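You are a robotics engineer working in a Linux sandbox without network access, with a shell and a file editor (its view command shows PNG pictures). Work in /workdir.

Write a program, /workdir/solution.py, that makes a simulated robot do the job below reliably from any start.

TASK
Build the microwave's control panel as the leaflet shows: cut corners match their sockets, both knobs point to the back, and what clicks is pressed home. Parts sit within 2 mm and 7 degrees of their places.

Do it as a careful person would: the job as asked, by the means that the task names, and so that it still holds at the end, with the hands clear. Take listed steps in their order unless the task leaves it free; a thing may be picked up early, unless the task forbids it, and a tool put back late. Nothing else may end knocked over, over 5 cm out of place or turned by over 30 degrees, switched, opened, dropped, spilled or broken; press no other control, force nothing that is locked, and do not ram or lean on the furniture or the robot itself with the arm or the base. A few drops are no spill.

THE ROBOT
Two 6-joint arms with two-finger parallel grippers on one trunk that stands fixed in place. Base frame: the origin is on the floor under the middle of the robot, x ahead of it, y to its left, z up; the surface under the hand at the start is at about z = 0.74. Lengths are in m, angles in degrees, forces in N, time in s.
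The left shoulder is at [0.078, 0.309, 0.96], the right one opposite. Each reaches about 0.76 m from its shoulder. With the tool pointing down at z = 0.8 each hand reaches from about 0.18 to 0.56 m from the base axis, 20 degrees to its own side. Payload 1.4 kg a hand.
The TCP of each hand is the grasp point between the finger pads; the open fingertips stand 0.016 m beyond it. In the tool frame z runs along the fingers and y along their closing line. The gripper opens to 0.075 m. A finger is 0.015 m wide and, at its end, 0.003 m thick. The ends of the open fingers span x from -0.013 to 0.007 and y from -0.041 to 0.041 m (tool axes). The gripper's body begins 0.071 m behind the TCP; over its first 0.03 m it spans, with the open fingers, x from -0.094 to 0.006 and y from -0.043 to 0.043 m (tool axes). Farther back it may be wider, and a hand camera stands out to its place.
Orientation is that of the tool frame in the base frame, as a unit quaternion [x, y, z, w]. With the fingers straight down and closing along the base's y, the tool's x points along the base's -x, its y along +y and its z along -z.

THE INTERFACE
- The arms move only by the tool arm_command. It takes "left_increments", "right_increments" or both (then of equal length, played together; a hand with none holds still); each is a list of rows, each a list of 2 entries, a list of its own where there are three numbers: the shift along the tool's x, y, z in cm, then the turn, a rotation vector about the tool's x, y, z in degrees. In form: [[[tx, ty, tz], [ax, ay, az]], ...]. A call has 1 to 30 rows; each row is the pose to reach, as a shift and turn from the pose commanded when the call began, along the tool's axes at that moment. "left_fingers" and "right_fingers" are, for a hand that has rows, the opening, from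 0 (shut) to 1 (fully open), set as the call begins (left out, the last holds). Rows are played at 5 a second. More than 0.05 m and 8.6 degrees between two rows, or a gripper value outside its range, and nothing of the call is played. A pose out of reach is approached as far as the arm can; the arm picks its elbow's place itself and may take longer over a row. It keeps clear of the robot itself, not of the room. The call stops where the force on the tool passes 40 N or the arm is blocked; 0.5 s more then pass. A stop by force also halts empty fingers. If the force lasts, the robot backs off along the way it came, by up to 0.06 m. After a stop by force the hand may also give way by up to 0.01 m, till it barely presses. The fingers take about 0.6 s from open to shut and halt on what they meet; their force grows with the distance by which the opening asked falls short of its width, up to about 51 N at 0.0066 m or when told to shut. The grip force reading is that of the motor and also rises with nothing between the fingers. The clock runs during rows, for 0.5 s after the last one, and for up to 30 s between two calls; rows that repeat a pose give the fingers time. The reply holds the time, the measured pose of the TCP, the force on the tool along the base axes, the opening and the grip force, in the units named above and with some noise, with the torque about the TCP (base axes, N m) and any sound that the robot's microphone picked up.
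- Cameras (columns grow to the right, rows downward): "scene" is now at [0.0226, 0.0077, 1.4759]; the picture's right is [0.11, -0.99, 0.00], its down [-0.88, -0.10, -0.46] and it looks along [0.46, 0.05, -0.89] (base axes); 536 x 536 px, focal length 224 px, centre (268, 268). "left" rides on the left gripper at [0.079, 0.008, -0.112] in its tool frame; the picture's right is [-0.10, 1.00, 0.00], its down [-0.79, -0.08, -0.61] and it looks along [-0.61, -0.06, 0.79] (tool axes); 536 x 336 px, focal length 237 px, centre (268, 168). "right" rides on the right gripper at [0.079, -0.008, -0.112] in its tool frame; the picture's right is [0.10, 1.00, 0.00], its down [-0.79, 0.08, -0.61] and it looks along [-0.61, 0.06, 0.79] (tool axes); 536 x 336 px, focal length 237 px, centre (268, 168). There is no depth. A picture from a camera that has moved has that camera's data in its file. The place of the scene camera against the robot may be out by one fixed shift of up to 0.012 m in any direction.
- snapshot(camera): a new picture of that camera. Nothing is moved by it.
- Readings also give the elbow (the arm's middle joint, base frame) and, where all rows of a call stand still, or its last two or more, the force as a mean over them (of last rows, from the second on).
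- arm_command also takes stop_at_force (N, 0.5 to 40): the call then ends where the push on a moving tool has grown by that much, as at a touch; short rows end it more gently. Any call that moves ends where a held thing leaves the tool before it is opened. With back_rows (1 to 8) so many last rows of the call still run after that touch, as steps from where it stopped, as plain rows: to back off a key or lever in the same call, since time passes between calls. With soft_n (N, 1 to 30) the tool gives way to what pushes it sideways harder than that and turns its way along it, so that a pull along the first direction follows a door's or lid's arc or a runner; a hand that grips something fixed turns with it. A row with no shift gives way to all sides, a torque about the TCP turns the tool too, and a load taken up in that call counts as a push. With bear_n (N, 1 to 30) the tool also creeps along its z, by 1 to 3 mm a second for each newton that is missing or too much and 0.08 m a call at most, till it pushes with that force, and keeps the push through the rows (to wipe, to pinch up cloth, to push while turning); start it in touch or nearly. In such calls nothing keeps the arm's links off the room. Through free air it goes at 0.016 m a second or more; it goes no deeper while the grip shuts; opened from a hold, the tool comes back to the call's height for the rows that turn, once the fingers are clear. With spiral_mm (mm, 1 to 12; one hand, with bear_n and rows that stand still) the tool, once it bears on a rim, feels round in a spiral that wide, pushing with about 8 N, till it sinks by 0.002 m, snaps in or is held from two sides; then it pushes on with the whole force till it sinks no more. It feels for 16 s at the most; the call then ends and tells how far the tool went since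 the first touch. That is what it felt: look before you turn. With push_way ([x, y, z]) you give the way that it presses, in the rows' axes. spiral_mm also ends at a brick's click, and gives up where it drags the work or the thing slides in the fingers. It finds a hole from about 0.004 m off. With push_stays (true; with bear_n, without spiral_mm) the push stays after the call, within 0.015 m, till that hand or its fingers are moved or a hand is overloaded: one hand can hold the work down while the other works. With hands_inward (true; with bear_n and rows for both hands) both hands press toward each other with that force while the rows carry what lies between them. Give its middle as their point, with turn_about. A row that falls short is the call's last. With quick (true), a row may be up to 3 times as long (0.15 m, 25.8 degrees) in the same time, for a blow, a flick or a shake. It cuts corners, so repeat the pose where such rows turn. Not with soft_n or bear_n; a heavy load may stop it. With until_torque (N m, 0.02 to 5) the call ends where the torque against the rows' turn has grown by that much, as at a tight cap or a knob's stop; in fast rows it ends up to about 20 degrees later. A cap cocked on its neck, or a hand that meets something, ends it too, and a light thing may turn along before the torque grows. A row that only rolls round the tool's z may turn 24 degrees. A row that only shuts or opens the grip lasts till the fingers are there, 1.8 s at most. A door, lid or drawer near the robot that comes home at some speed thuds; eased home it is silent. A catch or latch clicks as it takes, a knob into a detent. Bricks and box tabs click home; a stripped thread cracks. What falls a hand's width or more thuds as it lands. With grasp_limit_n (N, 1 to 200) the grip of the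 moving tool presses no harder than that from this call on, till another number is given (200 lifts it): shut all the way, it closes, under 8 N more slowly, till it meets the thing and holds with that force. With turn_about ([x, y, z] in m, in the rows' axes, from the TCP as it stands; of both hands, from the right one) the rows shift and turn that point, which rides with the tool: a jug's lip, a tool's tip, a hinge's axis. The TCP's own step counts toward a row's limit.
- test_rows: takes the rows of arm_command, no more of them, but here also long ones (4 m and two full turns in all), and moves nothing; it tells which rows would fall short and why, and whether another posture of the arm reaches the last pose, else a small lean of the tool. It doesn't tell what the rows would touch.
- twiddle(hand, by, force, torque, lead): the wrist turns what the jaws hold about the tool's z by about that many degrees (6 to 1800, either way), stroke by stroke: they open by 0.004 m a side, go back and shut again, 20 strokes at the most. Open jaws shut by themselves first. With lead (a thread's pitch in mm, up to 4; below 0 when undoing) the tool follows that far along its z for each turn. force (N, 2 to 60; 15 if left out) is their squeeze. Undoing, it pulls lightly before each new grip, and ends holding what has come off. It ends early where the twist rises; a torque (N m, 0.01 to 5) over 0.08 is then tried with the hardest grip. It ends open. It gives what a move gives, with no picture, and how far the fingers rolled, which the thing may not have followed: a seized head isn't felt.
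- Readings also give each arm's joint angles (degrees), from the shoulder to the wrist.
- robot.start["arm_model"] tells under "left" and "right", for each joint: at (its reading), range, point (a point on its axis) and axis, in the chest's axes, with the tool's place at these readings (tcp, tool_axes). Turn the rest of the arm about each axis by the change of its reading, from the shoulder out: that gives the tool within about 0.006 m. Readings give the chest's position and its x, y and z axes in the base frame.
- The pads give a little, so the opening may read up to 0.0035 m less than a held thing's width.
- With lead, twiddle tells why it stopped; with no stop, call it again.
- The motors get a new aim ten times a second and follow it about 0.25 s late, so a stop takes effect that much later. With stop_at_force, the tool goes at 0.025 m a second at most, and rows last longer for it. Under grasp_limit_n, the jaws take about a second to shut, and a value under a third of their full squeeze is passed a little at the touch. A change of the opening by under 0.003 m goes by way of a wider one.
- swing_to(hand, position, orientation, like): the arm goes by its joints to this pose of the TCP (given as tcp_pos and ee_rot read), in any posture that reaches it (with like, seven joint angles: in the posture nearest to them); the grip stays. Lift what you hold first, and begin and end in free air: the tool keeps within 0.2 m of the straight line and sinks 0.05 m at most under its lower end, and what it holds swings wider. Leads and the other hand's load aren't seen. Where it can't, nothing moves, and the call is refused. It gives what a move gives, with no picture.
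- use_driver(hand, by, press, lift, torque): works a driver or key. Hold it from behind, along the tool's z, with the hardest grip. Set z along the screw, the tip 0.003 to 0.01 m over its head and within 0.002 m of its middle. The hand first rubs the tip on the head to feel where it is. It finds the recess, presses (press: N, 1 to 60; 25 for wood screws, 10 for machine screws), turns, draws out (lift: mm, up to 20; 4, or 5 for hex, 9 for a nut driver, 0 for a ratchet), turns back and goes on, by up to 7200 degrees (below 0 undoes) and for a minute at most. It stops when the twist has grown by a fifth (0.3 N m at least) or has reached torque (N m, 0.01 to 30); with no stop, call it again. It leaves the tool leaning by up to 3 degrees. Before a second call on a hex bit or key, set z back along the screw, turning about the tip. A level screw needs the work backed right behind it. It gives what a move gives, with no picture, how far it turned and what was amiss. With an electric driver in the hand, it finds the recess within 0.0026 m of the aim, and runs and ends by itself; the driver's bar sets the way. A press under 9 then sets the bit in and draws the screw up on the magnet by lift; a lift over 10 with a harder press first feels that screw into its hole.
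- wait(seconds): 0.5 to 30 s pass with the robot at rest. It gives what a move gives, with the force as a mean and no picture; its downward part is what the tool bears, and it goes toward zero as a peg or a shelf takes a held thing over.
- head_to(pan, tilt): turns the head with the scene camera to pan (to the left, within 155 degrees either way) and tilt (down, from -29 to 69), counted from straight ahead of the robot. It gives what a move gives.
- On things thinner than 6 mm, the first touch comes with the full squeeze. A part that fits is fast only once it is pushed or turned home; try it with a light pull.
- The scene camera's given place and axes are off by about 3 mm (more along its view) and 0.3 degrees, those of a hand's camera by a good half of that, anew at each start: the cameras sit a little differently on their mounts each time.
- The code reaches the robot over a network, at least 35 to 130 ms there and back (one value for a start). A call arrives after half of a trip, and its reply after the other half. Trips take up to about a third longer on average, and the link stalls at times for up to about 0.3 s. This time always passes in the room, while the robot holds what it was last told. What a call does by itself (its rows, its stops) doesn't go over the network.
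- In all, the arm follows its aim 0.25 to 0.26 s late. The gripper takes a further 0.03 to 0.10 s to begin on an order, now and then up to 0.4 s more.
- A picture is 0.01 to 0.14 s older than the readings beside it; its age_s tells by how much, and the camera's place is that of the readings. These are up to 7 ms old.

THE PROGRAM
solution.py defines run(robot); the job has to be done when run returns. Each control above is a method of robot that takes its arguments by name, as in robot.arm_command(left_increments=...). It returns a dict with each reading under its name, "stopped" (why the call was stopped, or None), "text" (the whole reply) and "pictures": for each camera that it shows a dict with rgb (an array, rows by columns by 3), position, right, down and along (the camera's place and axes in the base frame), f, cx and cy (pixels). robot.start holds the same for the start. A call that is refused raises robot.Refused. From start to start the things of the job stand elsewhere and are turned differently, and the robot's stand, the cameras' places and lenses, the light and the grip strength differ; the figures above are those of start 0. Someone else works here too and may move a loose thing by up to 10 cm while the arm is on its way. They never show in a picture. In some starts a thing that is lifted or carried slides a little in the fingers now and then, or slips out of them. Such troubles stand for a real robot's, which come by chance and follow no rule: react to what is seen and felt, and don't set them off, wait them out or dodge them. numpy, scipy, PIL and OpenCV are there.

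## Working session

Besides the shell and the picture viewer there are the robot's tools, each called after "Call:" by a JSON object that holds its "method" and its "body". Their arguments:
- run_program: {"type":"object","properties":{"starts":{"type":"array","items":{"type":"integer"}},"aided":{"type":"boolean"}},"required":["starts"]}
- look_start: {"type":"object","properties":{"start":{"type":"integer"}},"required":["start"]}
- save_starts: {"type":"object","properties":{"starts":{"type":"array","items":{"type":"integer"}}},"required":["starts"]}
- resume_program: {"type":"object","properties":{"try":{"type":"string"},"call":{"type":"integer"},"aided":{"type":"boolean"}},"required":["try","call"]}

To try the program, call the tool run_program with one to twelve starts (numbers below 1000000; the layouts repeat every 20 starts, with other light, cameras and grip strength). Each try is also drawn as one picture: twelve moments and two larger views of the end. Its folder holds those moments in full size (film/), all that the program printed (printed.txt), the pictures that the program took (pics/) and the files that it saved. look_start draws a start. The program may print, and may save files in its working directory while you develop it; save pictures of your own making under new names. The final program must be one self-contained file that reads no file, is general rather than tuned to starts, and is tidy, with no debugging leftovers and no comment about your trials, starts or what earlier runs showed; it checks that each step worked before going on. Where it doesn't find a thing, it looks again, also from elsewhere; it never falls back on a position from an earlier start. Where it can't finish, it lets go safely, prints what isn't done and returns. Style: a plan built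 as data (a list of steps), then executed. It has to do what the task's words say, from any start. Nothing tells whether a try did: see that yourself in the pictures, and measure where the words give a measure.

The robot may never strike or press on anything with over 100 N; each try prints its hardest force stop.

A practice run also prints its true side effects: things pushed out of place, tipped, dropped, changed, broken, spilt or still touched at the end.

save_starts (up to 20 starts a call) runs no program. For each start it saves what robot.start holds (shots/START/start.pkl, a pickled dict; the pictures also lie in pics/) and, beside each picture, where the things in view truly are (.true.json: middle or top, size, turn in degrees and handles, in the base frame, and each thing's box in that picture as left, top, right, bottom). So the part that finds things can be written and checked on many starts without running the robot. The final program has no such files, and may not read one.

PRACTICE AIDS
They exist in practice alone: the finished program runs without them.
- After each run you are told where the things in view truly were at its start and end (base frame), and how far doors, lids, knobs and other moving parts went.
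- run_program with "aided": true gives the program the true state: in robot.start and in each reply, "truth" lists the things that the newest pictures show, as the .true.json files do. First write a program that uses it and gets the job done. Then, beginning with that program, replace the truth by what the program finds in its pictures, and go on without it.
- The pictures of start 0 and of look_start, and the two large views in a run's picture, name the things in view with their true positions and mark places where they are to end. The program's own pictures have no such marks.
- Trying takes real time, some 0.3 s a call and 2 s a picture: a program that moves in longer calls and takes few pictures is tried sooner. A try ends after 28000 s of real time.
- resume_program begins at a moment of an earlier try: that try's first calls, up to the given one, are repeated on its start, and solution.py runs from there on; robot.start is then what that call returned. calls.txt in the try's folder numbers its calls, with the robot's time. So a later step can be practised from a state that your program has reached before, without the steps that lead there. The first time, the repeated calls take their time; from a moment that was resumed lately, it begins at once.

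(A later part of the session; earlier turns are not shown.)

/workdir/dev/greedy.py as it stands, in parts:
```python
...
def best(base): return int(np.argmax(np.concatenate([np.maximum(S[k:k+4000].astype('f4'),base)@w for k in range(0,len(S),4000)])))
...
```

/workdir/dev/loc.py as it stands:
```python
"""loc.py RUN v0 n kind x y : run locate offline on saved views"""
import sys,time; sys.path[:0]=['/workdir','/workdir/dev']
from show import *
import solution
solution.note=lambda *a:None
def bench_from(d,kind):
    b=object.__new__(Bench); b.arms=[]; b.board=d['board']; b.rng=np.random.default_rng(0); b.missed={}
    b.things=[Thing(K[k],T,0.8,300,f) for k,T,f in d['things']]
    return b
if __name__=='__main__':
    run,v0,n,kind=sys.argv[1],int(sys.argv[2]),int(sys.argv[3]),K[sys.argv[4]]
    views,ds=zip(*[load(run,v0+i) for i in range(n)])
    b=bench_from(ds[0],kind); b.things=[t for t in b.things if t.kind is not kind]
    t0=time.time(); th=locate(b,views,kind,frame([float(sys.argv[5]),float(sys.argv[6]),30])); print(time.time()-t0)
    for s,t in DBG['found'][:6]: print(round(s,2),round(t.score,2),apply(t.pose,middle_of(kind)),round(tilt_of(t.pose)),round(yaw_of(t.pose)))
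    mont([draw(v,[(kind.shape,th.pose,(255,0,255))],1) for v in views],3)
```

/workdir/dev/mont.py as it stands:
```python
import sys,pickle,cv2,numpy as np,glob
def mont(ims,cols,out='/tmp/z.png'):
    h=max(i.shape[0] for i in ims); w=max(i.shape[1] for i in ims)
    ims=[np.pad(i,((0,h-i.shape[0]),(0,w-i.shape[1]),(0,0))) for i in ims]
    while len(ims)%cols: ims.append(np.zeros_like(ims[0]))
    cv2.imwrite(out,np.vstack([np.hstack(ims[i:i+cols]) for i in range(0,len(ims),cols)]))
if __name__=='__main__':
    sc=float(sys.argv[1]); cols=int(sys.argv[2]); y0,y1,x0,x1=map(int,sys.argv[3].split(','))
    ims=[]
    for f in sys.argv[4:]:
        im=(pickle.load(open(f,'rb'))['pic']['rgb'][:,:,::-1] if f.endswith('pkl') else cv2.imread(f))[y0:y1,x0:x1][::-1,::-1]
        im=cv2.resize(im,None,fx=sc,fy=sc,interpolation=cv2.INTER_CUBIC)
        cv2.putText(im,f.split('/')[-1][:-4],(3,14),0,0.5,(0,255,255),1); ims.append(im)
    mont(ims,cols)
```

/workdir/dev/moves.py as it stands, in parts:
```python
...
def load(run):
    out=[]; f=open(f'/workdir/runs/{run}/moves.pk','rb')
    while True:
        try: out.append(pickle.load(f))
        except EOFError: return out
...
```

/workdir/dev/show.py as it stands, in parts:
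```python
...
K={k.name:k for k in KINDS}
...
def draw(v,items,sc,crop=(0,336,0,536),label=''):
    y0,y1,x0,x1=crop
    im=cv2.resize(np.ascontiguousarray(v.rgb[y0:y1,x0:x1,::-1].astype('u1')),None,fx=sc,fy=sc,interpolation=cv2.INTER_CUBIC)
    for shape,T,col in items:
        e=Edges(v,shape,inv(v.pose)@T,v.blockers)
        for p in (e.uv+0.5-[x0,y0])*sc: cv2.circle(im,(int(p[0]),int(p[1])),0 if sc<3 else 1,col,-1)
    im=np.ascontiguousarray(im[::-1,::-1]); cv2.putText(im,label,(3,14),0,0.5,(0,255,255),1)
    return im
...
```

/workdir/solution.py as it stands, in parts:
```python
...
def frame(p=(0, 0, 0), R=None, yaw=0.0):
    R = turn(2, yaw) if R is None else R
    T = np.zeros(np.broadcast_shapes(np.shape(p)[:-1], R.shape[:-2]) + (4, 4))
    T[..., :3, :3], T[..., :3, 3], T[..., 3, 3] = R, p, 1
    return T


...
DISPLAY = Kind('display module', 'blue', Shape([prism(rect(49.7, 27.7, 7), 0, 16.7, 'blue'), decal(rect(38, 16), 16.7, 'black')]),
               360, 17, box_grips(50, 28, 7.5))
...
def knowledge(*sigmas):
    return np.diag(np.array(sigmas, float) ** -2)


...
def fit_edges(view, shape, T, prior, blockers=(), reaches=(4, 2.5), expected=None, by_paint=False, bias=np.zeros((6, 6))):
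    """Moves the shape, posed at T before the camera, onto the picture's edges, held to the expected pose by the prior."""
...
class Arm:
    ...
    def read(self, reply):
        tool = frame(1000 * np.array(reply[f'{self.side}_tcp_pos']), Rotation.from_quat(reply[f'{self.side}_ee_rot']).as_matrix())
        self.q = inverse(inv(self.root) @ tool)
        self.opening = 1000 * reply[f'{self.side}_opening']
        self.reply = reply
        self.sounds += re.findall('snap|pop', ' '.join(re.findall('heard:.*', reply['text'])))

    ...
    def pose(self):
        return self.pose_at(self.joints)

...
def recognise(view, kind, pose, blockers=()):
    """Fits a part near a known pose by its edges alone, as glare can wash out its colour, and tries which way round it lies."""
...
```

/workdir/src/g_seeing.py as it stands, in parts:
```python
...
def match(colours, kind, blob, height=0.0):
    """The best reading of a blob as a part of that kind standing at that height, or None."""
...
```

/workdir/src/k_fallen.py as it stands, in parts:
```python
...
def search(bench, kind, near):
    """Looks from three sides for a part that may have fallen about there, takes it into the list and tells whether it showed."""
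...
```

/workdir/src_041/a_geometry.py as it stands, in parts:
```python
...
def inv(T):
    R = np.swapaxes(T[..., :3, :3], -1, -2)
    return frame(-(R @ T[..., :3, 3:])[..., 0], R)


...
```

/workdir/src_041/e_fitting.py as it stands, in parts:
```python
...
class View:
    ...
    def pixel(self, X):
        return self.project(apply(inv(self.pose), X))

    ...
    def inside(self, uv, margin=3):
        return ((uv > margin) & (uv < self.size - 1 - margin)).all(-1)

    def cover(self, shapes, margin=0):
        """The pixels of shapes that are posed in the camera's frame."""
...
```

Call:
{"method": "run_program", "body": {"starts": [120,121,123,125,127,135,139], "aided": true}}

```text
start 120: the program ran to its end; ended at 2270 s after 1755 calls; force stops 1, the hardest at 40 N; side effects: none; picture: runs/043_start120/film.png
truly, at the start (base frame, m): power selector middle [0.571, 0.163, 0.758], turned -176.0 degrees; clockwork timer middle [0.347, 0.347, 0.758], turned -66.0 degrees; stop keycap middle [0.683, 0.011, 0.751], turned 75.0 degrees; start keycap middle [0.553, -0.163, 0.751], turned 163.0 degrees; door plunger middle [0.375, -0.255, 0.756], turned -137.0 degrees; display module middle [0.496, 0.216, 0.749], turned -107.0 degrees; relay middle [0.37, 0.099, 0.748], turned -9.0 degrees; buzzer middle [0.342, 0.18, 0.747], turned -49.0 degrees; line fuse middle [0.502, 0.342, 0.755], turned -62.0 degrees; microswitch middle [0.49, -0.234, 0.748], turned 51.0 degrees; microswitch middle [0.383, -0.164, 0.748], turned -18.0 degrees; fascia middle [0.618, -0.048, 0.748], turned -90.0 degrees; display bezel middle [0.754, -0.238, 0.746], turned -159.0 degrees; small knob middle [0.278, -0.018, 0.749], turned -98.0 degrees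; large knob middle [0.547, -0.353, 0.749], turned -42.0 degrees; grooved block middle [0.502, 0.342, 0.747], turned -62.0 degrees
truly, at the end (base frame, m): power selector middle [0.505, 0.024, 0.774], turned -90.0 degrees; clockwork timer middle [0.505, -0.034, 0.774], turned -90.0 degrees; stop keycap middle [0.576, -0.214, 0.748], turned 91.0 degrees; start keycap middle [0.453, -0.096, 0.748], turned -117.0 degrees; door plunger middle [0.505, -0.146, 0.772], turned 90.0 degrees; display module middle [0.505, 0.094, 0.765], turned -90.0 degrees; relay middle [0.505, 0.054, 0.765], turned -89.0 degrees; buzzer middle [0.505, -0.07, 0.763], turned -144.0 degrees; line fuse middle [0.505, -0.002, 0.765], turned -90.0 degrees; microswitch middle [0.505, -0.094, 0.764], turned 90.0 degrees; microswitch middle [0.371, -0.044, 0.748], turned -136.0 degrees; fascia middle [0.621, -0.048, 0.748], turned -90.0 degrees; display bezel middle [0.498, 0.094, 0.779], turned 91.0 degrees; small knob middle [0.505, 0.024, 0.79], turned -90.0 degrees; large knob middle [0.505, -0.034, 0.79], turned -90.0 degrees; leaflet middle [0.829, 0.028, 0.873], turned -86.0 degrees
FAILED display module
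FAILED microswitch
FAILED microswitch
FAILED start keycap
FAILED stop keycap
FAILED fascia

start 121: the program ran to its end; ended at 2773 s after 2201 calls; force stops 0; side effects: cp relay is still touched; picture: runs/043_start121/film.png
truly, at the start (base frame, m): power selector middle [0.739, 0.31, 0.758], turned -87.0 degrees; clockwork timer middle [0.361, 0.357, 0.758], turned -127.0 degrees; stop keycap middle [0.637, -0.177, 0.751], turned 109.0 degrees; start keycap middle [0.636, -0.116, 0.751], turned 101.0 degrees; door plunger middle [0.468, -0.323, 0.756], turned -58.0 degrees; display module middle [0.609, 0.07, 0.749], turned 29.0 degrees; relay middle [0.634, 0.254, 0.748], turned -80.0 degrees; buzzer middle [0.476, 0.297, 0.747], turned -93.0 degrees; line fuse middle [0.437, 0.363, 0.755], turned -99.0 degrees; microswitch middle [0.433, 0.234, 0.748], turned 2.0 degrees; microswitch middle [0.324, -0.117, 0.748], turned 61.0 degrees; fascia middle [0.303, 0.139, 0.748], turned -96.0 degrees; display bezel middle [0.371, -0.334, 0.746], turned -47.0 degrees; small knob middle [0.419, -0.084, 0.749], turned 23.0 degrees; large knob middle [0.548, -0.3, 0.749], turned 56.0 degrees; grooved block middle [0.437, 0.363, 0.747], turned -99.0 degrees
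truly, at the end (base frame, m): power selector middle [0.389, 0.068, 0.755], turned 125.0 degrees; clockwork timer middle [0.505, 0.066, 0.774], turned -90.0 degrees; stop keycap middle [0.575, -0.026, 0.751], turned 123.0 degrees; start keycap middle [0.415, -0.03, 0.751], turned 150.0 degrees; door plunger middle [0.505, -0.046, 0.772], turned 90.0 degrees; display module middle [0.505, 0.194, 0.765], turned -90.0 degrees; relay middle [0.571, 0.172, 0.749], turned 1.0 degrees; buzzer middle [0.505, 0.03, 0.763], turned 174.0 degrees; line fuse middle [0.505, 0.098, 0.765], turned -90.0 degrees; microswitch middle [0.625, 0.11, 0.75], turned 133.0 degrees; microswitch middle [0.324, -0.117, 0.748], turned 61.0 degrees; fascia middle [0.303, 0.139, 0.748], turned -96.0 degrees; small knob middle [0.419, -0.084, 0.749], turned 23.0 degrees; large knob middle [0.548, -0.3, 0.749], turned 56.0 degrees; grooved block middle [0.437, 0.364, 0.747], turned -99.0 degrees; leaflet middle [0.811, -0.043, 0.873], turned -90.0 degrees
FAILED relay
FAILED selector
FAILED microswitch
FAILED microswitch
FAILED start keycap
FAILED stop keycap
CRASH RuntimeError('budget')

start 123: the program ran to its end; ended at 2804 s after 2204 calls; force stops 1, the hardest at 40 N; side effects: none; picture: runs/043_start123/film.png
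truly, at the start (base frame, m): power selector middle [0.325, 0.011, 0.758], turned -114.0 degrees; clockwork timer middle [0.407, 0.306, 0.758], turned -129.0 degrees; stop keycap middle [0.633, -0.349, 0.751], turned 137.0 degrees; start keycap middle [0.368, -0.239, 0.751], turned -176.0 degrees; door plunger middle [0.391, -0.536, 0.756], turned -100.0 degrees; display module middle [0.424, -0.003, 0.749], turned -70.0 degrees; relay middle [0.587, 0.196, 0.748], turned 83.0 degrees; line fuse middle [0.475, 0.155, 0.755], turned -83.0 degrees; microswitch middle [0.574, -0.373, 0.748], turned -161.0 degrees; microswitch middle [0.515, -0.482, 0.748], turned -34.0 degrees; fascia middle [0.607, -0.038, 0.748], turned -87.0 degrees; display bezel middle [0.451, -0.499, 0.746], turned -91.0 degrees; small knob middle [0.585, -0.438, 0.749], turned 148.0 degrees; large knob middle [0.57, -0.314, 0.749], turned -56.0 degrees; grooved block middle [0.475, 0.155, 0.747], turned -83.0 degrees
truly, at the end (base frame, m): power selector middle [0.505, -0.026, 0.774], turned -90.0 degrees; clockwork timer middle [0.505, -0.084, 0.774], turned -90.0 degrees; stop keycap middle [0.505, -0.144, 0.777], turned -90.0 degrees; start keycap middle [0.405, -0.155, 0.752], turned 34.0 degrees; door plunger middle [0.505, -0.196, 0.772], turned 90.0 degrees; display module middle [0.505, 0.044, 0.765], turned -89.0 degrees; relay middle [0.505, 0.004, 0.765], turned -90.0 degrees; buzzer middle [0.505, -0.12, 0.763], turned -29.0 degrees; line fuse middle [0.505, -0.052, 0.765], turned -90.0 degrees; microswitch middle [0.505, -0.168, 0.764], turned 90.0 degrees; fascia middle [0.607, -0.038, 0.748], turned -87.0 degrees; display bezel middle [0.451, -0.499, 0.746], turned -91.0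 degrees; small knob middle [0.585, -0.438, 0.749], turned 148.0 degrees; large knob middle [0.57, -0.314, 0.749], turned -56.0 degrees; grooved block middle [0.475, 0.155, 0.747], turned -82.0 degrees; leaflet middle [0.835, -0.151, 0.873], turned -88.0 degrees
FAILED start keycap
CRASH RuntimeError('budget')

start 125: the program ran to its end; ended at 2896 s after 2202 calls; force stops 0; side effects: none; picture: runs/043_start125/film.png
truly, at the start (base frame, m): power selector middle [0.48, 0.428, 0.758], turned -166.0 degrees; clockwork timer middle [0.592, 0.364, 0.758], turned 51.0 degrees; stop keycap middle [0.699, -0.183, 0.751], turned -22.0 degrees; start keycap middle [0.42, -0.146, 0.751], turned 23.0 degrees; door plunger middle [0.546, -0.408, 0.756], turned 108.0 degrees; display module middle [0.463, 0.137, 0.749], turned -173.0 degrees; relay middle [0.28, 0.28, 0.748], turned -125.0 degrees; buzzer middle [0.482, 0.226, 0.747], turned 80.0 degrees; microswitch middle [0.381, 0.217, 0.748], turned 62.0 degrees; microswitch middle [0.414, -0.091, 0.748], turned 59.0 degrees; fascia middle [0.67, 0.12, 0.748], turned 101.0 degrees; display bezel middle [0.444, 0.012, 0.746], turned 150.0 degrees; small knob middle [0.474, -0.152, 0.749], turned 52.0 degrees; large knob middle [0.571, -0.275, 0.749], turned 84.0 degrees; grooved block middle [0.523, 0.317, 0.747], turned -114.0 degrees
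truly, at the end (base frame, m): power selector middle [0.555, 0.074, 0.774], turned -91.0 degrees; clockwork timer middle [0.555, 0.016, 0.774], turned -90.0 degrees; stop keycap middle [0.699, -0.183, 0.751], turned -22.0 degrees; start keycap middle [0.483, -0.207, 0.751], turned 89.0 degrees; door plunger middle [0.416, -0.071, 0.752], turned -59.0 degrees; display module middle [0.414, 0.148, 0.749], turned -113.0 degrees; relay middle [0.555, 0.104, 0.765], turned -90.0 degrees; buzzer middle [0.404, -0.13, 0.747], turned 83.0 degrees; line fuse middle [0.555, 0.048, 0.765], turned -90.0 degrees; microswitch middle [0.381, 0.217, 0.748], turned 62.0 degrees; microswitch middle [0.555, -0.068, 0.764], turned 90.0 degrees; fascia middle [0.67, 0.12, 0.748], turned 101.0 degrees; display bezel middle [0.444, 0.012, 0.746], turned 150.0 degrees; small knob middle [0.485, -0.046, 0.749], turned 120.0 degrees; large knob middle [0.561, -0.29, 0.749], turned -120.0 degrees; grooved block middle [0.523, 0.317, 0.747], turned -114.0 degrees
FAILED buzzer
FAILED display module
FAILED microswitch
FAILED door plunger
FAILED start keycap
FAILED stop keycap
CRASH RuntimeError('budget')

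start 127: the program ran to its end; ended at 2658 s after 1997 calls; force stops 0; side effects: none; picture: runs/043_start127/film.png
truly, at the start (base frame, m): power selector middle [0.411, 0.013, 0.758], turned 33.0 degrees; clockwork timer middle [0.547, 0.222, 0.758], turned -45.0 degrees; stop keycap middle [0.395, -0.086, 0.751], turned -157.0 degrees; start keycap middle [0.433, -0.267, 0.751], turned -130.0 degrees; display module middle [0.563, 0.406, 0.749], turned -96.0 degrees; relay middle [0.62, 0.369, 0.748], turned -107.0 degrees; buzzer middle [0.631, 0.247, 0.747], turned -157.0 degrees; line fuse middle [0.552, 0.292, 0.755], turned -105.0 degrees; microswitch middle [0.424, -0.384, 0.748], turned -156.0 degrees; microswitch middle [0.311, -0.07, 0.748], turned 83.0 degrees; fascia middle [0.635, -0.014, 0.748], turned -89.0 degrees; display bezel middle [0.597, -0.393, 0.746], turned 40.0 degrees; small knob middle [0.422, -0.544, 0.749], turned -165.0 degrees; large knob middle [0.498, -0.292, 0.749], turned 16.0 degrees; grooved block middle [0.552, 0.292, 0.747], turned -105.0 degrees
truly, at the end (base frame, m): power selector middle [0.505, 0.024, 0.774], turned -90.0 degrees; clockwork timer middle [0.505, -0.034, 0.774], turned -90.0 degrees; stop keycap middle [0.357, -0.093, 0.748], turned 25.0 degrees; start keycap middle [0.561, -0.22, 0.748], turned 3.0 degrees; door plunger middle [0.505, -0.146, 0.772], turned 90.0 degrees; display module middle [0.505, 0.094, 0.765], turned -89.0 degrees; relay middle [0.505, 0.054, 0.765], turned -90.0 degrees; buzzer middle [0.505, -0.07, 0.763], turned -10.0 degrees; line fuse middle [0.505, -0.002, 0.765], turned -90.0 degrees; microswitch middle [0.424, -0.384, 0.748], turned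 -156.0 degrees; microswitch middle [0.392, -0.071, 0.746], turned -127.0 degrees; fascia middle [0.635, -0.014, 0.748], turned -89.0 degrees; display bezel middle [0.428, 0.094, 0.746], turned -177.0 degrees; small knob middle [0.505, 0.024, 0.79], turned -91.0 degrees; large knob middle [0.505, -0.034, 0.79], turned -90.0 degrees; leaflet middle [0.839, -0.065, 0.873], turned -86.0 degrees
FAILED microswitch
FAILED microswitch
FAILED start keycap
FAILED stop keycap
FAILED fascia
FAILED bezel

start 135: the program ran to its end; ended at 2778 s after 2201 calls; force stops 0; side effects: none; picture: runs/043_start135/film.png
truly, at the start (base frame, m): power selector middle [0.723, 0.305, 0.758], turned 105.0 degrees; clockwork timer middle [0.573, 0.189, 0.758], turned 69.0 degrees; start keycap middle [0.588, -0.396, 0.751], turned 122.0 degrees; door plunger middle [0.412, -0.044, 0.756], turned -69.0 degrees; display module middle [0.435, 0.114, 0.749], turned -65.0 degrees; relay middle [0.48, 0.0, 0.748], turned 72.0 degrees; buzzer middle [0.385, 0.146, 0.747], turned -166.0 degrees; line fuse middle [0.446, 0.266, 0.755], turned -56.0 degrees; microswitch middle [0.467, -0.186, 0.748], turned 177.0 degrees; microswitch middle [0.603, -0.204, 0.748], turned -143.0 degrees; fascia middle [0.709, -0.046, 0.748], turned -102.0 degrees; display bezel middle [0.471, -0.055, 0.746], turned 84.0 degrees; small knob middle [0.602, -0.325, 0.749], turned -85.0 degrees; large knob middle [0.501, -0.317, 0.749], turned -26.0 degrees; grooved block middle [0.446, 0.266, 0.747], turned -56.0 degrees
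truly, at the end (base frame, m): 
FAILED start keycap
CRASH RuntimeError('budget')

start 139: the program ran to its end; ended at 2125 s after 1644 calls; force stops 0; side effects: none; picture: runs/043_start139/film.png
truly, at the start (base frame, m): power selector middle [0.546, 0.329, 0.758], turned -46.0 degrees; clockwork timer middle [0.414, 0.081, 0.758], turned -140.0 degrees; stop keycap middle [0.409, -0.344, 0.751], turned -97.0 degrees; start keycap middle [0.503, -0.305, 0.751], turned 81.0 degrees; door plunger middle [0.744, -0.329, 0.756], turned -62.0 degrees; display module middle [0.764, 0.272, 0.749], turned 111.0 degrees; relay middle [0.525, 0.426, 0.748], turned 30.0 degrees; buzzer middle [0.397, 0.375, 0.747], turned 124.0 degrees; line fuse middle [0.4, 0.226, 0.755], turned -120.0 degrees; microswitch middle [0.449, -0.137, 0.748], turned 173.0 degrees; microswitch middle [0.634, -0.373, 0.748], turned -159.0 degrees; fascia middle [0.645, -0.062, 0.748], turned -94.0 degrees; display bezel middle [0.417, -0.195, 0.746], turned -46.0 degrees; small knob middle [0.394, -0.477, 0.749], turned 103.0 degrees; large knob middle [0.464, -0.028, 0.749], turned 154.0 degrees; grooved block middle [0.4, 0.226, 0.747], turned -120.0 degrees
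truly, at the end (base frame, m): power selector middle [0.555, 0.024, 0.774], turned -90.0 degrees; clockwork timer middle [0.555, -0.034, 0.774], turned -89.0 degrees; stop keycap middle [0.324, -0.151, 0.748], turned -97.0 degrees; start keycap middle [0.425, -0.133, 0.751], turned -73.0 degrees; door plunger middle [0.555, -0.146, 0.772], turned -90.0 degrees; display module middle [0.764, 0.272, 0.749], turned 111.0 degrees; relay middle [0.555, 0.054, 0.765], turned -90.0 degrees; buzzer middle [0.555, -0.07, 0.763], turned -176.0 degrees; line fuse middle [0.556, -0.002, 0.765], turned -90.0 degrees; microswitch middle [0.555, -0.094, 0.764], turned 90.0 degrees; microswitch middle [0.4, -0.108, 0.75], turned -90.0 degrees; fascia middle [0.645, -0.062, 0.748], turned -94.0 degrees; display bezel middle [0.486, 0.153, 0.746], turned -119.0 degrees; small knob middle [0.394, -0.477, 0.749], turned 103.0 degrees; large knob middle [0.469, -0.042, 0.749], turned -85.0 degrees; grooved block middle [0.4, 0.226, 0.747], turned -120.0 degrees
FAILED display module
FAILED microswitch
FAILED start keycap
FAILED stop keycap
FAILED fascia
FAILED bezel
FAILED small knob
FAILED large knob
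```

```bash
cd /workdir; for r in runs/043_*; do echo $r; grep -h "NOTE DROP\|NOTE FAILED\|CRASH" $r/log.txt | awk '{printf "%s %s %s %s; ", $2, $4, $5, ($6 ~ /^[a-z]/ ? $6 : "")}'; echo; done
```

```text
runs/043_start120
v73 DROP relay ; v113 DROP display module; v116 FAILED display module; v139 DROP microswitch ; v142 FAILED microswitch ; v142 FAILED microswitch ; v147 DROP door plunger; v191 DROP start keycap; v227 FAILED start keycap; v238 DROP stop keycap; v260 FAILED stop keycap; v312 FAILED fascia ; v332 DROP bezel ; v376 DROP small knob; 
runs/043_start121
v72 DROP relay ; v162 FAILED relay ; v167 DROP display module; v182 DROP timer ; v210 DROP selector ; v213 FAILED selector ; v219 DROP microswitch ; v222 FAILED microswitch ; v222 FAILED microswitch ; v366 FAILED start keycap; v371 DROP stop keycap; v424 FAILED stop keycap; v511 Traceback (most recent; 
runs/043_start123
v117 DROP relay ; v183 DROP timer ; v202 DROP selector ; v225 DROP microswitch ; v256 DROP door plunger; v291 DROP start keycap; v495 FAILED start keycap; v573 Traceback (most recent; 
runs/043_start125
v51 DROP fuse ; v77 DROP buzzer ; v88 FAILED buzzer ; v100 DROP display module; v103 FAILED display module; v108 DROP timer ; v146 DROP selector ; v184 FAILED microswitch ; v196 DROP door plunger; v199 FAILED door plunger; v205 FAILED start keycap; v457 FAILED stop keycap; v586 Traceback (most recent; 
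runs/043_start127
v68 DROP buzzer ; v84 DROP relay ; v138 DROP display module; v195 DROP selector ; v215 DROP microswitch ; v218 FAILED microswitch ; v218 FAILED microswitch ; v223 DROP door plunger; v240 DROP start keycap; v312 FAILED start keycap; v349 FAILED stop keycap; v377 FAILED fascia ; v382 DROP bezel ; v480 FAILED bezel ; 
runs/043_start135
v53 DROP fuse ; v83 DROP buzzer ; v104 DROP relay ; v137 DROP display module; v235 DROP start keycap; v271 FAILED start keycap; v555 Traceback (most recent; 
runs/043_start139
v51 DROP fuse ; v78 DROP buzzer ; v112 FAILED display module; v126 DROP selector ; v179 DROP microswitch ; v212 DROP microswitch ; v224 FAILED microswitch ; v256 DROP start keycap; v259 FAILED start keycap; v264 DROP stop keycap; v267 FAILED stop keycap; v267 FAILED fascia ; v274 DROP bezel ; v393 FAILED bezel ; v393 FAILED small knob; v398 DROP large knob; v407 FAILED large knob; 
```

```bash
cd /workdir; cat > dev/locset.py <<'EOF'
"""collect all search calls of runs into cases with truth"""
import sys,re,pickle,glob,numpy as np
NAMES={'fuse':'line fuse','timer':'clockwork timer','selector':'power selector','bezel':'display bezel'}
cases=[]
for run in sys.argv[1:]:
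    run=run.rstrip('/').split('/')[-1]; prev=''
    for l in open(f'/workdir/runs/{run}/log.txt'):
        if 'NOTE DROP' in l: prev='drop'
        m=re.match(r'c\d+ v(\d+) NOTE search ([a-z ]+) \[([^\]]*)\] (\d) \[([^\]]*)\] (\S+) (\S+) (\S+)',l)
        if not m: continue
        v,kind,near,n,mid,tilt,yaw,score=m.groups(); v=int(v); n=int(n)
        near=np.array(near.split(),float); mid=np.array(mid.split(),float)
        ds=[pickle.load(open(f'/workdir/runs/{run}/v{i:03d}.pkl','rb')) for i in range(v-n+1,v+1)]
        tr=[t for d in ds for t in d['truth'] if t['name']==NAMES.get(kind,kind)]
        board=ds[0]['board']
        cases.append(dict(run=run,v0=v-n+1,n=n,kind=kind,near=near,mid=mid,tilt=float(tilt),yaw=float(yaw),score=float(score),truth=tr,first=prev=='drop',board=board)); prev=''
TRUE={0:(505,-20),1:(505,80),3:(505,-70),5:(555,30),7:(505,-20),15:(555,-70),19:(555,-20)}
for c in cases:
    off=np.r_[c['board'][:2,3]-TRUE[int(c['run'].split('start')[1])%20],-740]
    c['true']=None
    ts=[(np.array(t['centre'])*1000+off,t) for t in c['truth']]
    if ts:
        p,t=min(ts,key=lambda e:np.linalg.norm((e[0]-c['near'])[:2]))
        if np.linalg.norm((p-c['near'])[:2])<130: c['true']=(p,t['tilt'],t['yaw'])
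pickle.dump(cases,open('/workdir/dev/locset.pk','wb'))
print(len(cases))
for i,c in enumerate(cases):
    if c['first']:
        t=c['true']
        print(i,c['run'][-3:],c['v0'],c['n'],c['kind'][-8:],'|', 'none' if t is None else f"err {np.linalg.norm(t[0]-c['mid']):.0f} z {t[0][2]:.0f} y {(np.linalg.inv(c['board'])@np.r_[t[0],1])[1]:.0f} tilt {t[1]}/{c['tilt']:.0f} yaw {t[2]:.0f}/{c['yaw']:.0f}", 'sup',c['score'])
EOF
python3 dev/locset.py runs/043_*
```

```text
190
0 120 74 3 relay | err 1 z 28 y 2 tilt 150/150 yaw 157/156 sup 0.85
4 120 114 3 y module | err 4 z 20 y 87 tilt 30/36 yaw -71/-75 sup 0.74
5 120 140 3 roswitch | err 237 z 8 y -11 tilt 0/117 yaw 51/-89 sup 0.63
6 120 148 3  plunger | err 3 z 15 y -106 tilt 180/175 yaw 173/172 sup 0.74
10 120 192 3 t keycap | err 2 z 8 y -59 tilt 96/96 yaw -130/43 sup 0.8
16 120 239 3 p keycap | err 5 z 8 y 65 tilt 96/53 yaw -176/3 sup 0.72
19 120 333 3 bezel | err 3 z 6 y -66 tilt 0/1 yaw -169/-170 sup 0.79
20 120 377 3 all knob | err 106 z 14 y 53 tilt 90/76 yaw 72/20 sup 0.58
24 121 73 3 relay | err 1 z 27 y -11 tilt 161/23 yaw -88/90 sup 0.72
25 121 168 3 y module | err 2 z 9 y -85 tilt 0/4 yaw -119/-120 sup 0.83
26 121 183 3 timer | err 2 z 18 y -61 tilt 0/1 yaw -89/-90 sup 0.82
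27 121 211 3 selector | err 140 z 15 y -116 tilt 90/57 yaw 133/-175 sup 0.63
28 121 220 3 roswitch | none sup 0.75
30 121 372 3 p keycap | err 5 z 11 y -80 tilt 180/16 yaw -18/-21 sup 0.67
38 123 118 3 relay | err 2 z 27 y -6 tilt 90/90 yaw -94/-5 sup 0.82
43 123 184 3 timer | err 1 z 42 y -6 tilt 20/20 yaw -90/-91 sup 0.81
44 123 203 3 selector | err 3 z 18 y -100 tilt 0/1 yaw 74/72 sup 0.81
45 123 226 3 roswitch | err 2 z 27 y 1 tilt 67/72 yaw -84/-76 sup 0.75
47 123 257 3  plunger | err 1 z 17 y 63 tilt 90/88 yaw 99/-82 sup 0.78
50 123 292 3 t keycap | err 3 z 12 y -69 tilt 101/93 yaw 138/137 sup 0.68
80 125 52 3 fuse | err 60 z 3 y -78 tilt 140/0 yaw 56/-179 sup 0.57
81 125 78 3 buzzer | none sup 0.66
84 125 101 3 y module | err 215 z 9 y -132 tilt 180/122 yaw -103/-37 sup 0.65
85 125 109 3 timer | err 1 z 24 y -55 tilt 24/27 yaw -90/-88 sup 0.8
87 125 147 3 selector | err 3 z 15 y 75 tilt 90/88 yaw -104/22 sup 0.74
90 125 197 3  plunger | err 125 z 12 y -133 tilt 90/41 yaw -60/178 sup 0.56
96 127 69 3 buzzer | err 4 z 7 y -95 tilt 0/4 yaw -6/3 sup 0.79
97 127 85 3 relay | err 6 z 8 y -58 tilt 90/92 yaw -10/-20 sup 0.81
101 127 139 3 y module | err 101 z 9 y -87 tilt 180/97 yaw 35/-58 sup 0.57
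106 127 196 3 selector | none sup 0.54
107 127 216 3 roswitch | err 114 z 6 y -111 tilt 90/109 yaw -127/32 sup 0.81
108 127 224 3  plunger | err 5 z 37 y 16 tilt 0/0 yaw 91/89 sup 0.8
109 127 241 3 t keycap | err 5 z 8 y 72 tilt 96/99 yaw 58/-133 sup 0.79
125 127 383 3 bezel | err 9 z 6 y -110 tilt 0/2 yaw 34/-149 sup 0.82
126 135 54 3 fuse | err 0 z 23 y -2 tilt 23/12 yaw -11/-15 sup 0.86
127 135 84 3 buzzer | err 1 z 23 y -26 tilt 0/1 yaw 122/-46 sup 0.85
128 135 105 3 relay | err 4 z 11 y -99 tilt 90/92 yaw -82/-81 sup 0.84
131 135 138 3 y module | err 2 z 36 y 8 tilt 25/24 yaw -57/-55 sup 0.75
132 135 236 3 t keycap | err 9 z 11 y -102 tilt 180/24 yaw -58/124 sup 0.78
178 139 52 3 fuse | err 1 z 19 y 1 tilt 15/0 yaw -80/100 sup 0.82
179 139 79 3 buzzer | err 3 z 23 y 5 tilt 0/48 yaw 54/-36 sup 0.56
181 139 127 3 selector | err 13 z 38 y 5 tilt 10/171 yaw -80/91 sup 0.54
183 139 180 3 roswitch | err 1 z 24 y -22 tilt 0/2 yaw -86/95 sup 0.76
184 139 213 3 roswitch | err 57 z 24 y -1 tilt 0/42 yaw 90/-151 sup 0.36
186 139 257 3 t keycap | none sup 0.62
187 139 265 3 p keycap | none sup 0.68
188 139 275 3 bezel | err 2 z 6 y -53 tilt 0/0 yaw -80/101 sup 0.81
189 139 399 3 rge knob | err 1 z 9 y -86 tilt 180/0 yaw -85/81 sup 0.75
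```

```bash
cd /workdir; cat > dev/loczoom.py <<'EOF'
import sys; sys.path[:0]=['/workdir','/workdir/dev']
from show import *
cases=pickle.load(open('/workdir/dev/locset.pk','rb')); ims=[]
for i in map(int,sys.argv[1:]):
    c=cases[i]; p=c['true'][0]; best=[]
    for k in range(c['n']):
        v,d=load(c['run'],c['v0']+k); u=v.pixel(p)
        if v.inside(u,8) and not v.cover(v.blockers)[int(u[1]),int(u[0])]:
            im=cv2.getRectSubPix(v.rgb,(70,70),tuple(map(float,u)))[::-1,::-1,::-1]
            im=cv2.resize(im.astype('u1'),None,fx=2.7,fy=2.7,interpolation=cv2.INTER_CUBIC); cv2.putText(im,f"{i} t{c['true'][1]}",(3,14),0,0.5,(0,255,255),1); best.append(im)
    ims+=best[:2]
mont(ims,8)
EOF
python3 dev/loczoom.py 0 24 38 6 47 10 16 30 132 189 101 84 20 27 45 107 87 179 181 184 80 178
```

```text
(no output)
```

View /tmp/z.png

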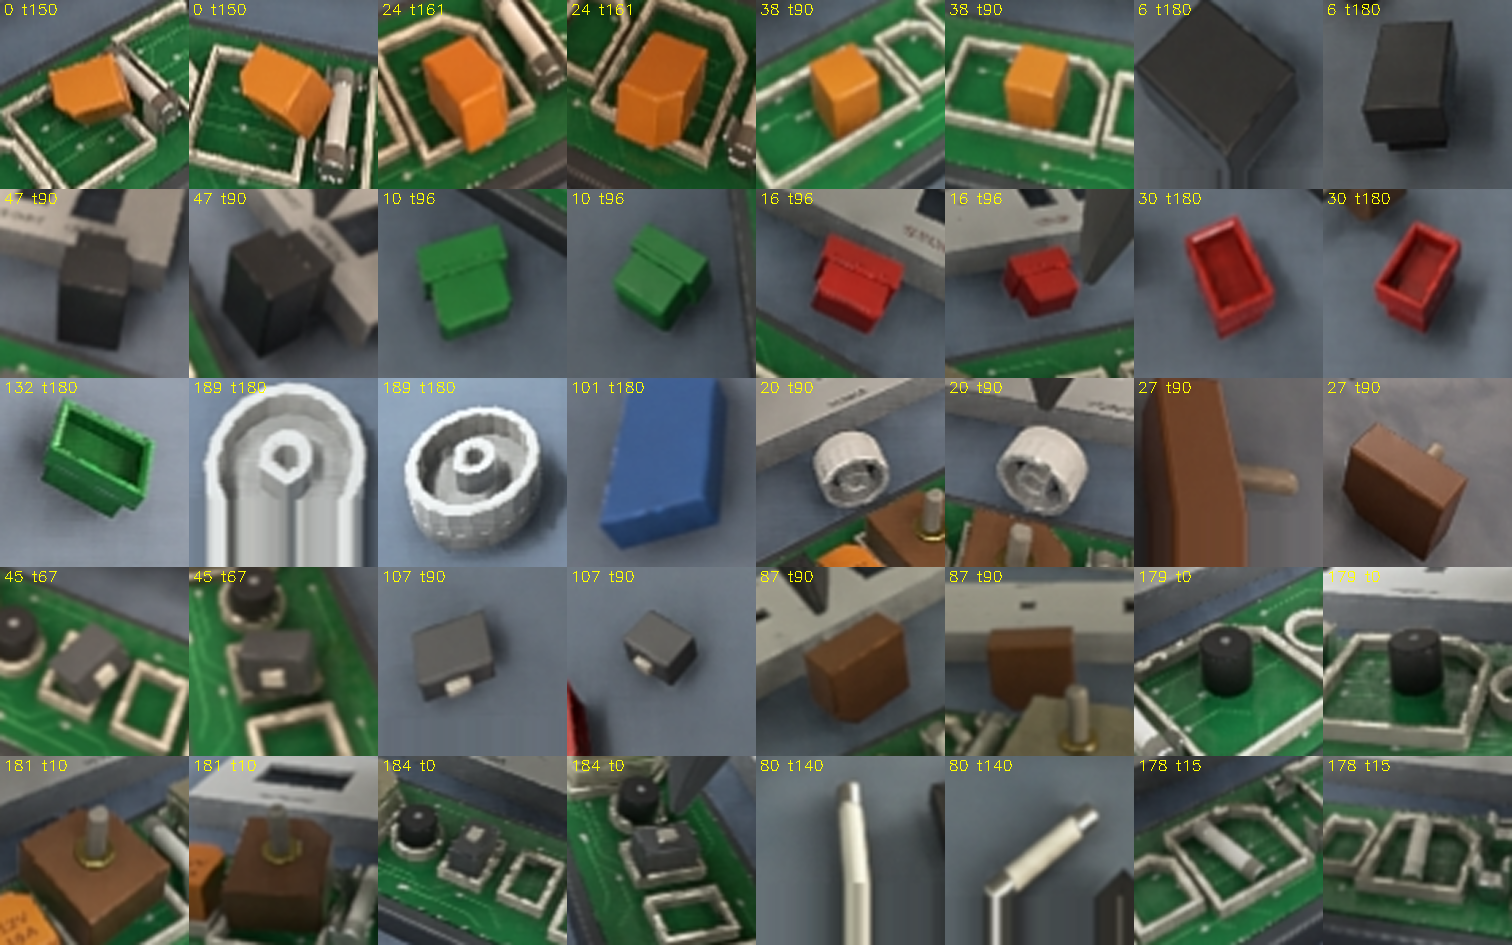

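```bash
cd /workdir; cat > dev/dsm.py <<'EOF'
import sys,re
run,a,b=sys.argv[1],int(sys.argv[2]),int(sys.argv[3]); out=[]
for l in open(f'/workdir/runs/{run}/log.txt'):
    m=re.match(r'c\d+ v(\d+) (.*)',l)
    if not m or not a<=int(m[1])<=b: continue
    t=m[2]
    if t.startswith('NOTE search'):
        g=re.match(r'NOTE search ([a-z ]+) \[[^\]]*\] (\d) \[([^\]]*)\] (\S+) (\S+) (\S+) (.*)',t)
        tr=re.findall(r'\[([^\[]{5,7}) \[[^\]]*\] \[[^\]]*\] (\S+) (\d+)\]',g[7]); tr=[x[2] for x in tr if x[0].strip()[-4:]==g[1][-4:]]
        out.append(f"v{m[1]} S(t{float(g[4]):.0f}/{','.join(tr)} {g[6]})")
    elif t.startswith('PICK'): out.append('P(c%s p%s)'%(re.search(r'cost (\S+)',t)[1],re.search(r'pitch (-?\d+)',t)[1]))
    elif t.startswith('NOTE stand'): out.append('up(%s)'%' '.join(x.split('.')[0] for x in t.split()[3:]))
    elif t.startswith('TROUBLE'): out.append('!'+t[8:].replace('the ','')[:34])
    elif t.startswith(('NOTE DROP','NOTE FAILED')): out.append('\n'+t[5:].split('[')[0]+f'v{m[1]}')
    elif t.startswith(('SEAT','PUT')): out.append(t.split()[0])
o=[]
for x in out:
    if o and o[-1]==x: continue
    o.append(x)
print(' '.join(o))
EOF
python3 dev/dsm.py 043_start120 73 260;  python3 dev/dsm.py 043_start121 72 162; python3 dev/dsm.py 043_start123 117 330; python3 dev/dsm.py 043_start125 77 184; python3 dev/dsm.py 043_start139 78 130
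```

```text
DROP relay v73 !dropped on purpose v76 S(t150/150 0.85) P(c5.77 p-74) up(149 99) PUT v85 S(t92/90 0.83) P(c2.86 p71) up(90 24) PUT v94 S(t3/0 0.84) P(c0.01 p16) !lost sight of relay P(c0.01 p16) !relay is not where it was v100 S(t9/ 0.70) P(c0.21 p30) !relay is not where it was P(c0.01 p16) SEAT P(c0.01 p16) 
DROP display module v113 !dropped on purpose v116 S(t36/30 0.74) !no hand can take display module 
FAILED display modulev116 P(c0.46 p37) SEAT P(c1.30 p30) SEAT P(c0.01 p16) 
DROP microswitch v139 !dropped on purpose v142 S(t117/ 0.63) !no hand can take microswitch 
FAILED microswitchv142 !no hand can take microswitch 
FAILED microswitchv142 P(c0.01 p16) 
DROP door plunger v147 !dropped on purpose v150 S(t175/180 0.74) P(c4.80 p24) up(178 106) PUT v159 S(t107/108 0.86) P(c3.00 p-83) up(109 90) PUT v168 S(t90/90 0.84) P(c2.63 p69) up(90 22) PUT v177 S(t0/0 0.84) P(c0.01 p16) SEAT P(c0.72 p23) 
DROP start keycap v191 !dropped on purpose v194 S(t96/96 0.80) P(c2.93 p-73) !fingers missed start keycap v200 S(t97/96 0.80) P(c2.97 p-73) !fingers missed start keycap v206 S(t97/96 0.81) P(c2.96 p-73) !fingers missed start keycap v212 S(t97/96 0.80) P(c2.94 p-74) !fingers missed start keycap v218 S(t97/96 0.81) P(c2.96 p-73) !fingers missed start keycap v224 S(t97/96 0.81) P(c2.98 p-74) !fingers missed start keycap 
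FAILED start keycapv227 P(c5.34 p52) PUT P(c0.01 p16) 
DROP stop keycap v238 !dropped on purpose v241 S(t53/96 0.72) P(c1.13 p-10) up(51 10) PUT P(c0.01 p16) !stop keycap is not where it was v251 S(t95/96 0.83) P(c3.62 p69) !fingers do not get down beside sto P(c4.08 p56) !stop keycap is not where it was v260 S(t75/96 0.57) !no hand can take stop keycap 
FAILED stop keycapv260 P(c2.12 p31)

DROP relay v72 !dropped on purpose v75 S(t23/161 0.72) P(c0.56 p31) up(21 6) PUT P(c0.01 p16) SEAT !relay does not go in PUT P(c0.22 p30) SEAT !relay does not go in PUT P(c0.41 p16) SEAT !relay does not go in PUT P(c0.42 p23) SEAT !relay does not go in PUT P(c0.82 p23) SEAT !relay does not go in PUT P(c1.22 p23) !relay lies another way round 
FAILED relayv162 P(c1.19 p43)

DROP relay v117 !dropped on purpose v120 S(t90/90 0.82) P(c2.86 p-37) up(90 16) PUT v129 S(t86/90 0.80) P(c3.01 p70) up(84 88) PUT v138 S(t90/90 0.75) P(c3.04 p69) up(83 21) PUT v147 S(t2/0 0.83) P(c0.02 p23) !relay is not where it was v151 S(t41/0 0.57) P(c1.25 p-10) up(36 5) PUT P(c0.40 p30) SEAT P(c0.02 p23) SEAT P(c1.02 p16) PUT P(c0.02 p23) 
DROP timer v183 !dropped on purpose v186 S(t20/20 0.81) P(c0.28 p37) SEAT P(c0.02 p23) 
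DROP selector v202 !dropped on purpose v205 S(t1/0 0.81) P(c1.03 p16) PUT P(c0.08 p23) SEAT P(c0.01 p16) 
DROP microswitch v225 !dropped on purpose v228 S(t72/67 0.75) P(c2.55 p-23) up(67 16) PUT v237 S(t2/0 0.75) P(c0.17 p8) SEAT P(c0.01 p16) SEAT P(c0.01 p16) 
DROP door plunger v256 !dropped on purpose v259 S(t88/90 0.78) P(c2.91 p76) up(89 88) PUT v268 S(t90/90 0.83) P(c2.63 p69) up(91 21) PUT v277 S(t1/0 0.85) P(c0.01 p16) SEAT P(c0.01 p16) 
DROP start keycap v291 !dropped on purpose v294 S(t93/101 0.68) P(c2.92 p70) up(98 92) PUT v303 S(t100/101 0.80) P(c3.01 p64) up(98 94) PUT v312 S(t99/101 0.82) P(c3.01 p64) up(98 94) PUT v321 S(t99/101 0.79) P(c2.95 p64) up(98 91) PUT v330 S(t100/101 0.83) P(c2.99 p64)

DROP buzzer v77 !dropped on purpose v80 S(t60/ 0.66) P(c1.30 p-11) !buzzer is not where it was v84 S(t61/90 0.71) P(c1.98 p-16) !buzzer is not where it was v88 S(t91/90 0.79) !no hand can take buzzer 
FAILED buzzerv88 P(c1.08 p16) SEAT P(c0.92 p8) 
DROP display module v100 !dropped on purpose v103 S(t122/ 0.65) !no hand can take display module 
FAILED display modulev103 P(c0.82 p43) 
DROP timer v108 !dropped on purpose v111 S(t27/24 0.80) P(c0.58 p2) up(25 5) PUT P(c1.06 p37) SEAT !left arm was stopped: stopped in r v125 S(t2/0 0.76) P(c0.93 p37) SEAT P(c1.25 p16) !selector is not where it was P(c1.25 p16) PUT P(c0.24 p30) 
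DROP selector v146 !dropped on purpose v149 S(t88/90 0.74) P(c3.43 p49) up(85 95) PUT v158 S(t90/90 0.73) P(c2.61 p69) up(91 21) PUT v167 S(t2/0 0.77) P(c0.25 p30) SEAT P(c1.01 p16) PUT !no hand can take buzzer 
FAILED microswitchv184 P(c0.02 p23)

DROP buzzer v78 !dropped on purpose v81 S(t48/0 0.56) P(c1.13 p-4) up(45 12) PUT v90 S(t5/0 0.81) P(c0.02 p23) PUT P(c0.02 p23) SEAT P(c0.37 p23) SEAT P(c7.23 p58) !left arm does not reach there !no hand can take display module 
FAILED display modulev112 P(c1.08 p43) SEAT P(c0.82 p43) 
DROP selector v126 !dropped on purpose v129 S(t171/10 0.54)
```

```bash
cd /workdir; grep -A14 "PICK display" runs/043_start139/log.txt | cut -c1-200 | head -24; grep -h "PICK display" runs/039_*/log.txt runs/038_*/log.txt | cut -c1-200; grep "THING\|saw display" runs/043_start139/log.txt | head -5;  python3 - <<'EOF'
import pickle,numpy as np,glob
np.set_printoptions(precision=1,suppress=True,linewidth=200)
for f in sorted(glob.glob('/workdir/runs/03[89]_start[57]9/ck*.pk'))[:1]+sorted(glob.glob('/workdir/runs/039_start79/ck*.pk'))[:1]:
    s=pickle.load(open(f,'rb')); print(f,s['board'][:3,3],s['arms'][0]['errors'][:11])
EOF
```

```text
c438 v111 PICK display module [771.76 283.42] 111.20 left cost 7.23 width 50 opening 73.00 short 0.00 tip 12.50 pitch 58.00 heading 11.17
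c442 v112   inspect [777.78 283.54 0.41] 112.25 0.60 [[module [764.00 272.00 749.00] [740.00 758.00] 111.00 0]]
c442 v112   settle [-3.86 0.80 33.68]
c442 v112 PRINT Taking up the display module again: the left arm does not reach there.
c442 v112 TROUBLE the left arm does not reach there
c442 v112 PRINT Taking up the display module again: no hand can take the display module.
c442 v112 TROUBLE no hand can take the display module
c442 v112 PRINT Taking up the display module again: no hand can take the display module.
c442 v112 TROUBLE no hand can take the display module
c442 v112 PRINT Taking up the display module again: no hand can take the display module.
c442 v112 TROUBLE no hand can take the display module
c442 v112 PRINT Taking up the display module again: no hand can take the display module.
c442 v112 TROUBLE no hand can take the display module
c442 v112 PRINT Taking up the display module again: no hand can take the display module.
c442 v112 TROUBLE no hand can take the display module
c142 v40 PICK display module [773.29 284.84] 111.37 left cost 8.79 width 50 opening 75.00 short 0.00 tip 12.50 pitch 58.00 heading 1.44
c142 v40 PICK display module [773.13 284.45] 111.70 left cost 7.32 width 50 opening 73.00 short 0.00 tip 12.50 pitch 58.00 heading 11.70
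c142 v40 PICK display module [771.44 285.47] 111.88 left cost 8.69 width 50 opening 75.00 short 0.00 tip 10 pitch 56.50 heading 1.89
c92 v25   saw display module [772.75 281.99] 112.84 455.74 [0.70]
c95 v26   saw display module [771.68 282.65] 111.35 399.42 [0.71]
c98 v27   saw display module [771.76 283.42] 111.20 362.88 [0.70]
c521 v131   saw display module [774.73 288.68] 90.56 544.97 [0.55]
c530 v133   saw display module [772.41 279.34] 111.09 551.27 [0.58]
/workdir/runs/038_start59/ck0139.pk [561.8 -13.2  16.6] [ 0.4 -0.   0.1 -0.3 -0.7 -3.2 -0.4  2.8 -3.7  0.2 -0.3]
/workdir/runs/039_start79/ck0139.pk [563.4 -14.2  16.6] [ 0.4  0.1 -0.5  0.1 -0.9 -2.9  0.8  2.  -5.5  0.1 -0.2]
```

```bash
cd /workdir; cat > /tmp/a.py <<'EOF'
import sys,re,glob; sys.path[:0]=['/workdir','/workdir/dev']
from show import *
import solution; solution.note=lambda *a:None
ims=[]
for f in sorted(glob.glob('/workdir/runs/03[89]_*/log.txt')+glob.glob('/workdir/runs/04[03]_*/log.txt')):
    run=f.split('/')[-2]; L=open(f).read().split('\n')
    for i,l in enumerate(L):
        m=re.match(r'c\d+ v(\d+) PICK ([a-z ]+) \[([^\]]*)\] (\S+) .* pitch (\S+)',l)
        if m and 50<float(m[5])<60 and float(m[3].split()[0])>700:
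            blk=L[i+1:i+30]; ins=next((x for x in blk if 'inspect' in x),None)
            if not ins: continue
            kind=K[m[2]]; n=int(ins.split()[1][1:]); v,d=load(run,n)
            old=frame([*map(float,m[3].split()),0],yaw=float(m[4]))
            fit=recognise(v,kind,old)
            f2=fit_edges(v,kind.shape,inv(v.pose)@fit.pose,knowledge(8,8,4,0.5,0.5,8),reaches=(3,2,2)); P=v.pose@f2.pose
            tr=[re.search(r'track \[([^\]]*)\] (\S+) z (\S+)',x) for x in blk[:next((k for k,x in enumerate(blk) if 'gripped' in x or 'TROUBLE' in x),30)]]
            print(run,kind.name[:7],m[5],'ins',(fit.pose-old)[:3,3],round(fit.support,2),'loose',(P-old)[:3,3],round(f2.support,2),'trk z',[t[3] for t in tr if t])
            if kind is DISPLAY: ims.append(draw(v,[(kind.shape,fit.pose,(255,0,255))],4,(70,150,220,330),run))
mont(ims,3)
EOF
python3 /tmp/a.py
```

```text
038_start20 bezel 52.00 ins [-0.06  3.76  2.12] 0.77 loose [-2.5   2.53  3.34] 0.79 trk z ['4.48', '3.80', '3.99']
038_start49 large k 56.50 ins [1.37 3.8  1.85] 0.85 loose [0.82 3.69 2.08] 0.85 trk z ['2.02', '1.69']
038_start57 microsw 53.00 ins [0.2  4.55 0.59] 0.84 loose [-3.08  3.19  2.19] 0.85 trk z ['2.28', '2.15']
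038_start59 display 56.50 ins [ 4.91 -2.8   0.67] 0.66 loose [-0.56 -3.36  3.16] 0.75 trk z ['2.26', '3.11', '3.34']
038_start59 door pl 56.50 ins [1.03 3.72 2.24] 0.81 loose [-0.23  2.96  2.76] 0.83 trk z ['2.82', '3.34']
039_start49 large k 56.50 ins [0.58 4.18 2.59] 0.85 loose [-0.12  4.08  2.83] 0.84 trk z ['2.11', '1.97', '1.22']
039_start59 display 58.00 ins [ 1.46 -1.83  0.95] 0.68 loose [-5.02 -2.37  3.51] 0.77 trk z ['2.26', '3.14']
039_start59 door pl 56.50 ins [-0.26  3.78  2.  ] 0.8 loose [-1.32  2.99  2.46] 0.82 trk z ['1.91', '2.82']
039_start69 large k 56.50 ins [4.05 2.07 3.18] 0.79 loose [3.62 1.9  3.4 ] 0.8 trk z ['2.99', '2.69']
039_start79 display 58.00 ins [-2.86 -2.66  1.9 ] 0.63 loose [-4.15 -3.    2.33] 0.66 trk z ['1.57', '2.87', '3.33']
039_start79 door pl 54.50 ins [9.32 3.49 1.31] 0.82 loose [5.99 2.21 3.  ] 0.84 trk z []
039_start79 door pl 56.50 ins [ 0.83 -0.64  1.45] 0.81 loose [-1.44 -1.5   2.17] 0.81 trk z ['2.94', '3.81']
040_start100 bezel 52.00 ins [0.76 3.51 1.73] 0.73 loose [-1.15  2.56  2.74] 0.75 trk z ['2.72', '2.92']
040_start109 large k 54.50 ins [4.94 2.9  0.75] 0.84 loose [4.85 2.92 0.78] 0.84 trk z ['1.14', '1.55']
040_start109 large k 56.50 ins [ 8.02 -0.32  2.03] 0.82 loose [ 7.74 -0.29  2.16] 0.83 trk z []
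040_start109 large k 58.00 ins [0.63 1.6  1.24] 0.84 loose [0.52 1.63 1.29] 0.83 trk z ['-0.14', '-0.77']
040_start110 stop ke 53.00 ins [0.9  2.68 0.85] 0.84 loose [-0.32  0.95  1.81] 0.84 trk z ['1.50', '1.39']
043_start120 bezel 52.00 ins [1.53 3.61 1.91] 0.73 loose [-1.24  2.18  3.34] 0.77 trk z ['3.33', '3.49']
043_start139 display 58.00 ins [6.77 0.37 0.05] 0.6 loose [-0.7  -1.95  3.68] 0.71 trk z []
043_start139 door pl 54.50 ins [7.8  3.52 2.55] 0.81 loose [5.79 2.4  3.75] 0.84 trk z ['2.74', '3.28']
```

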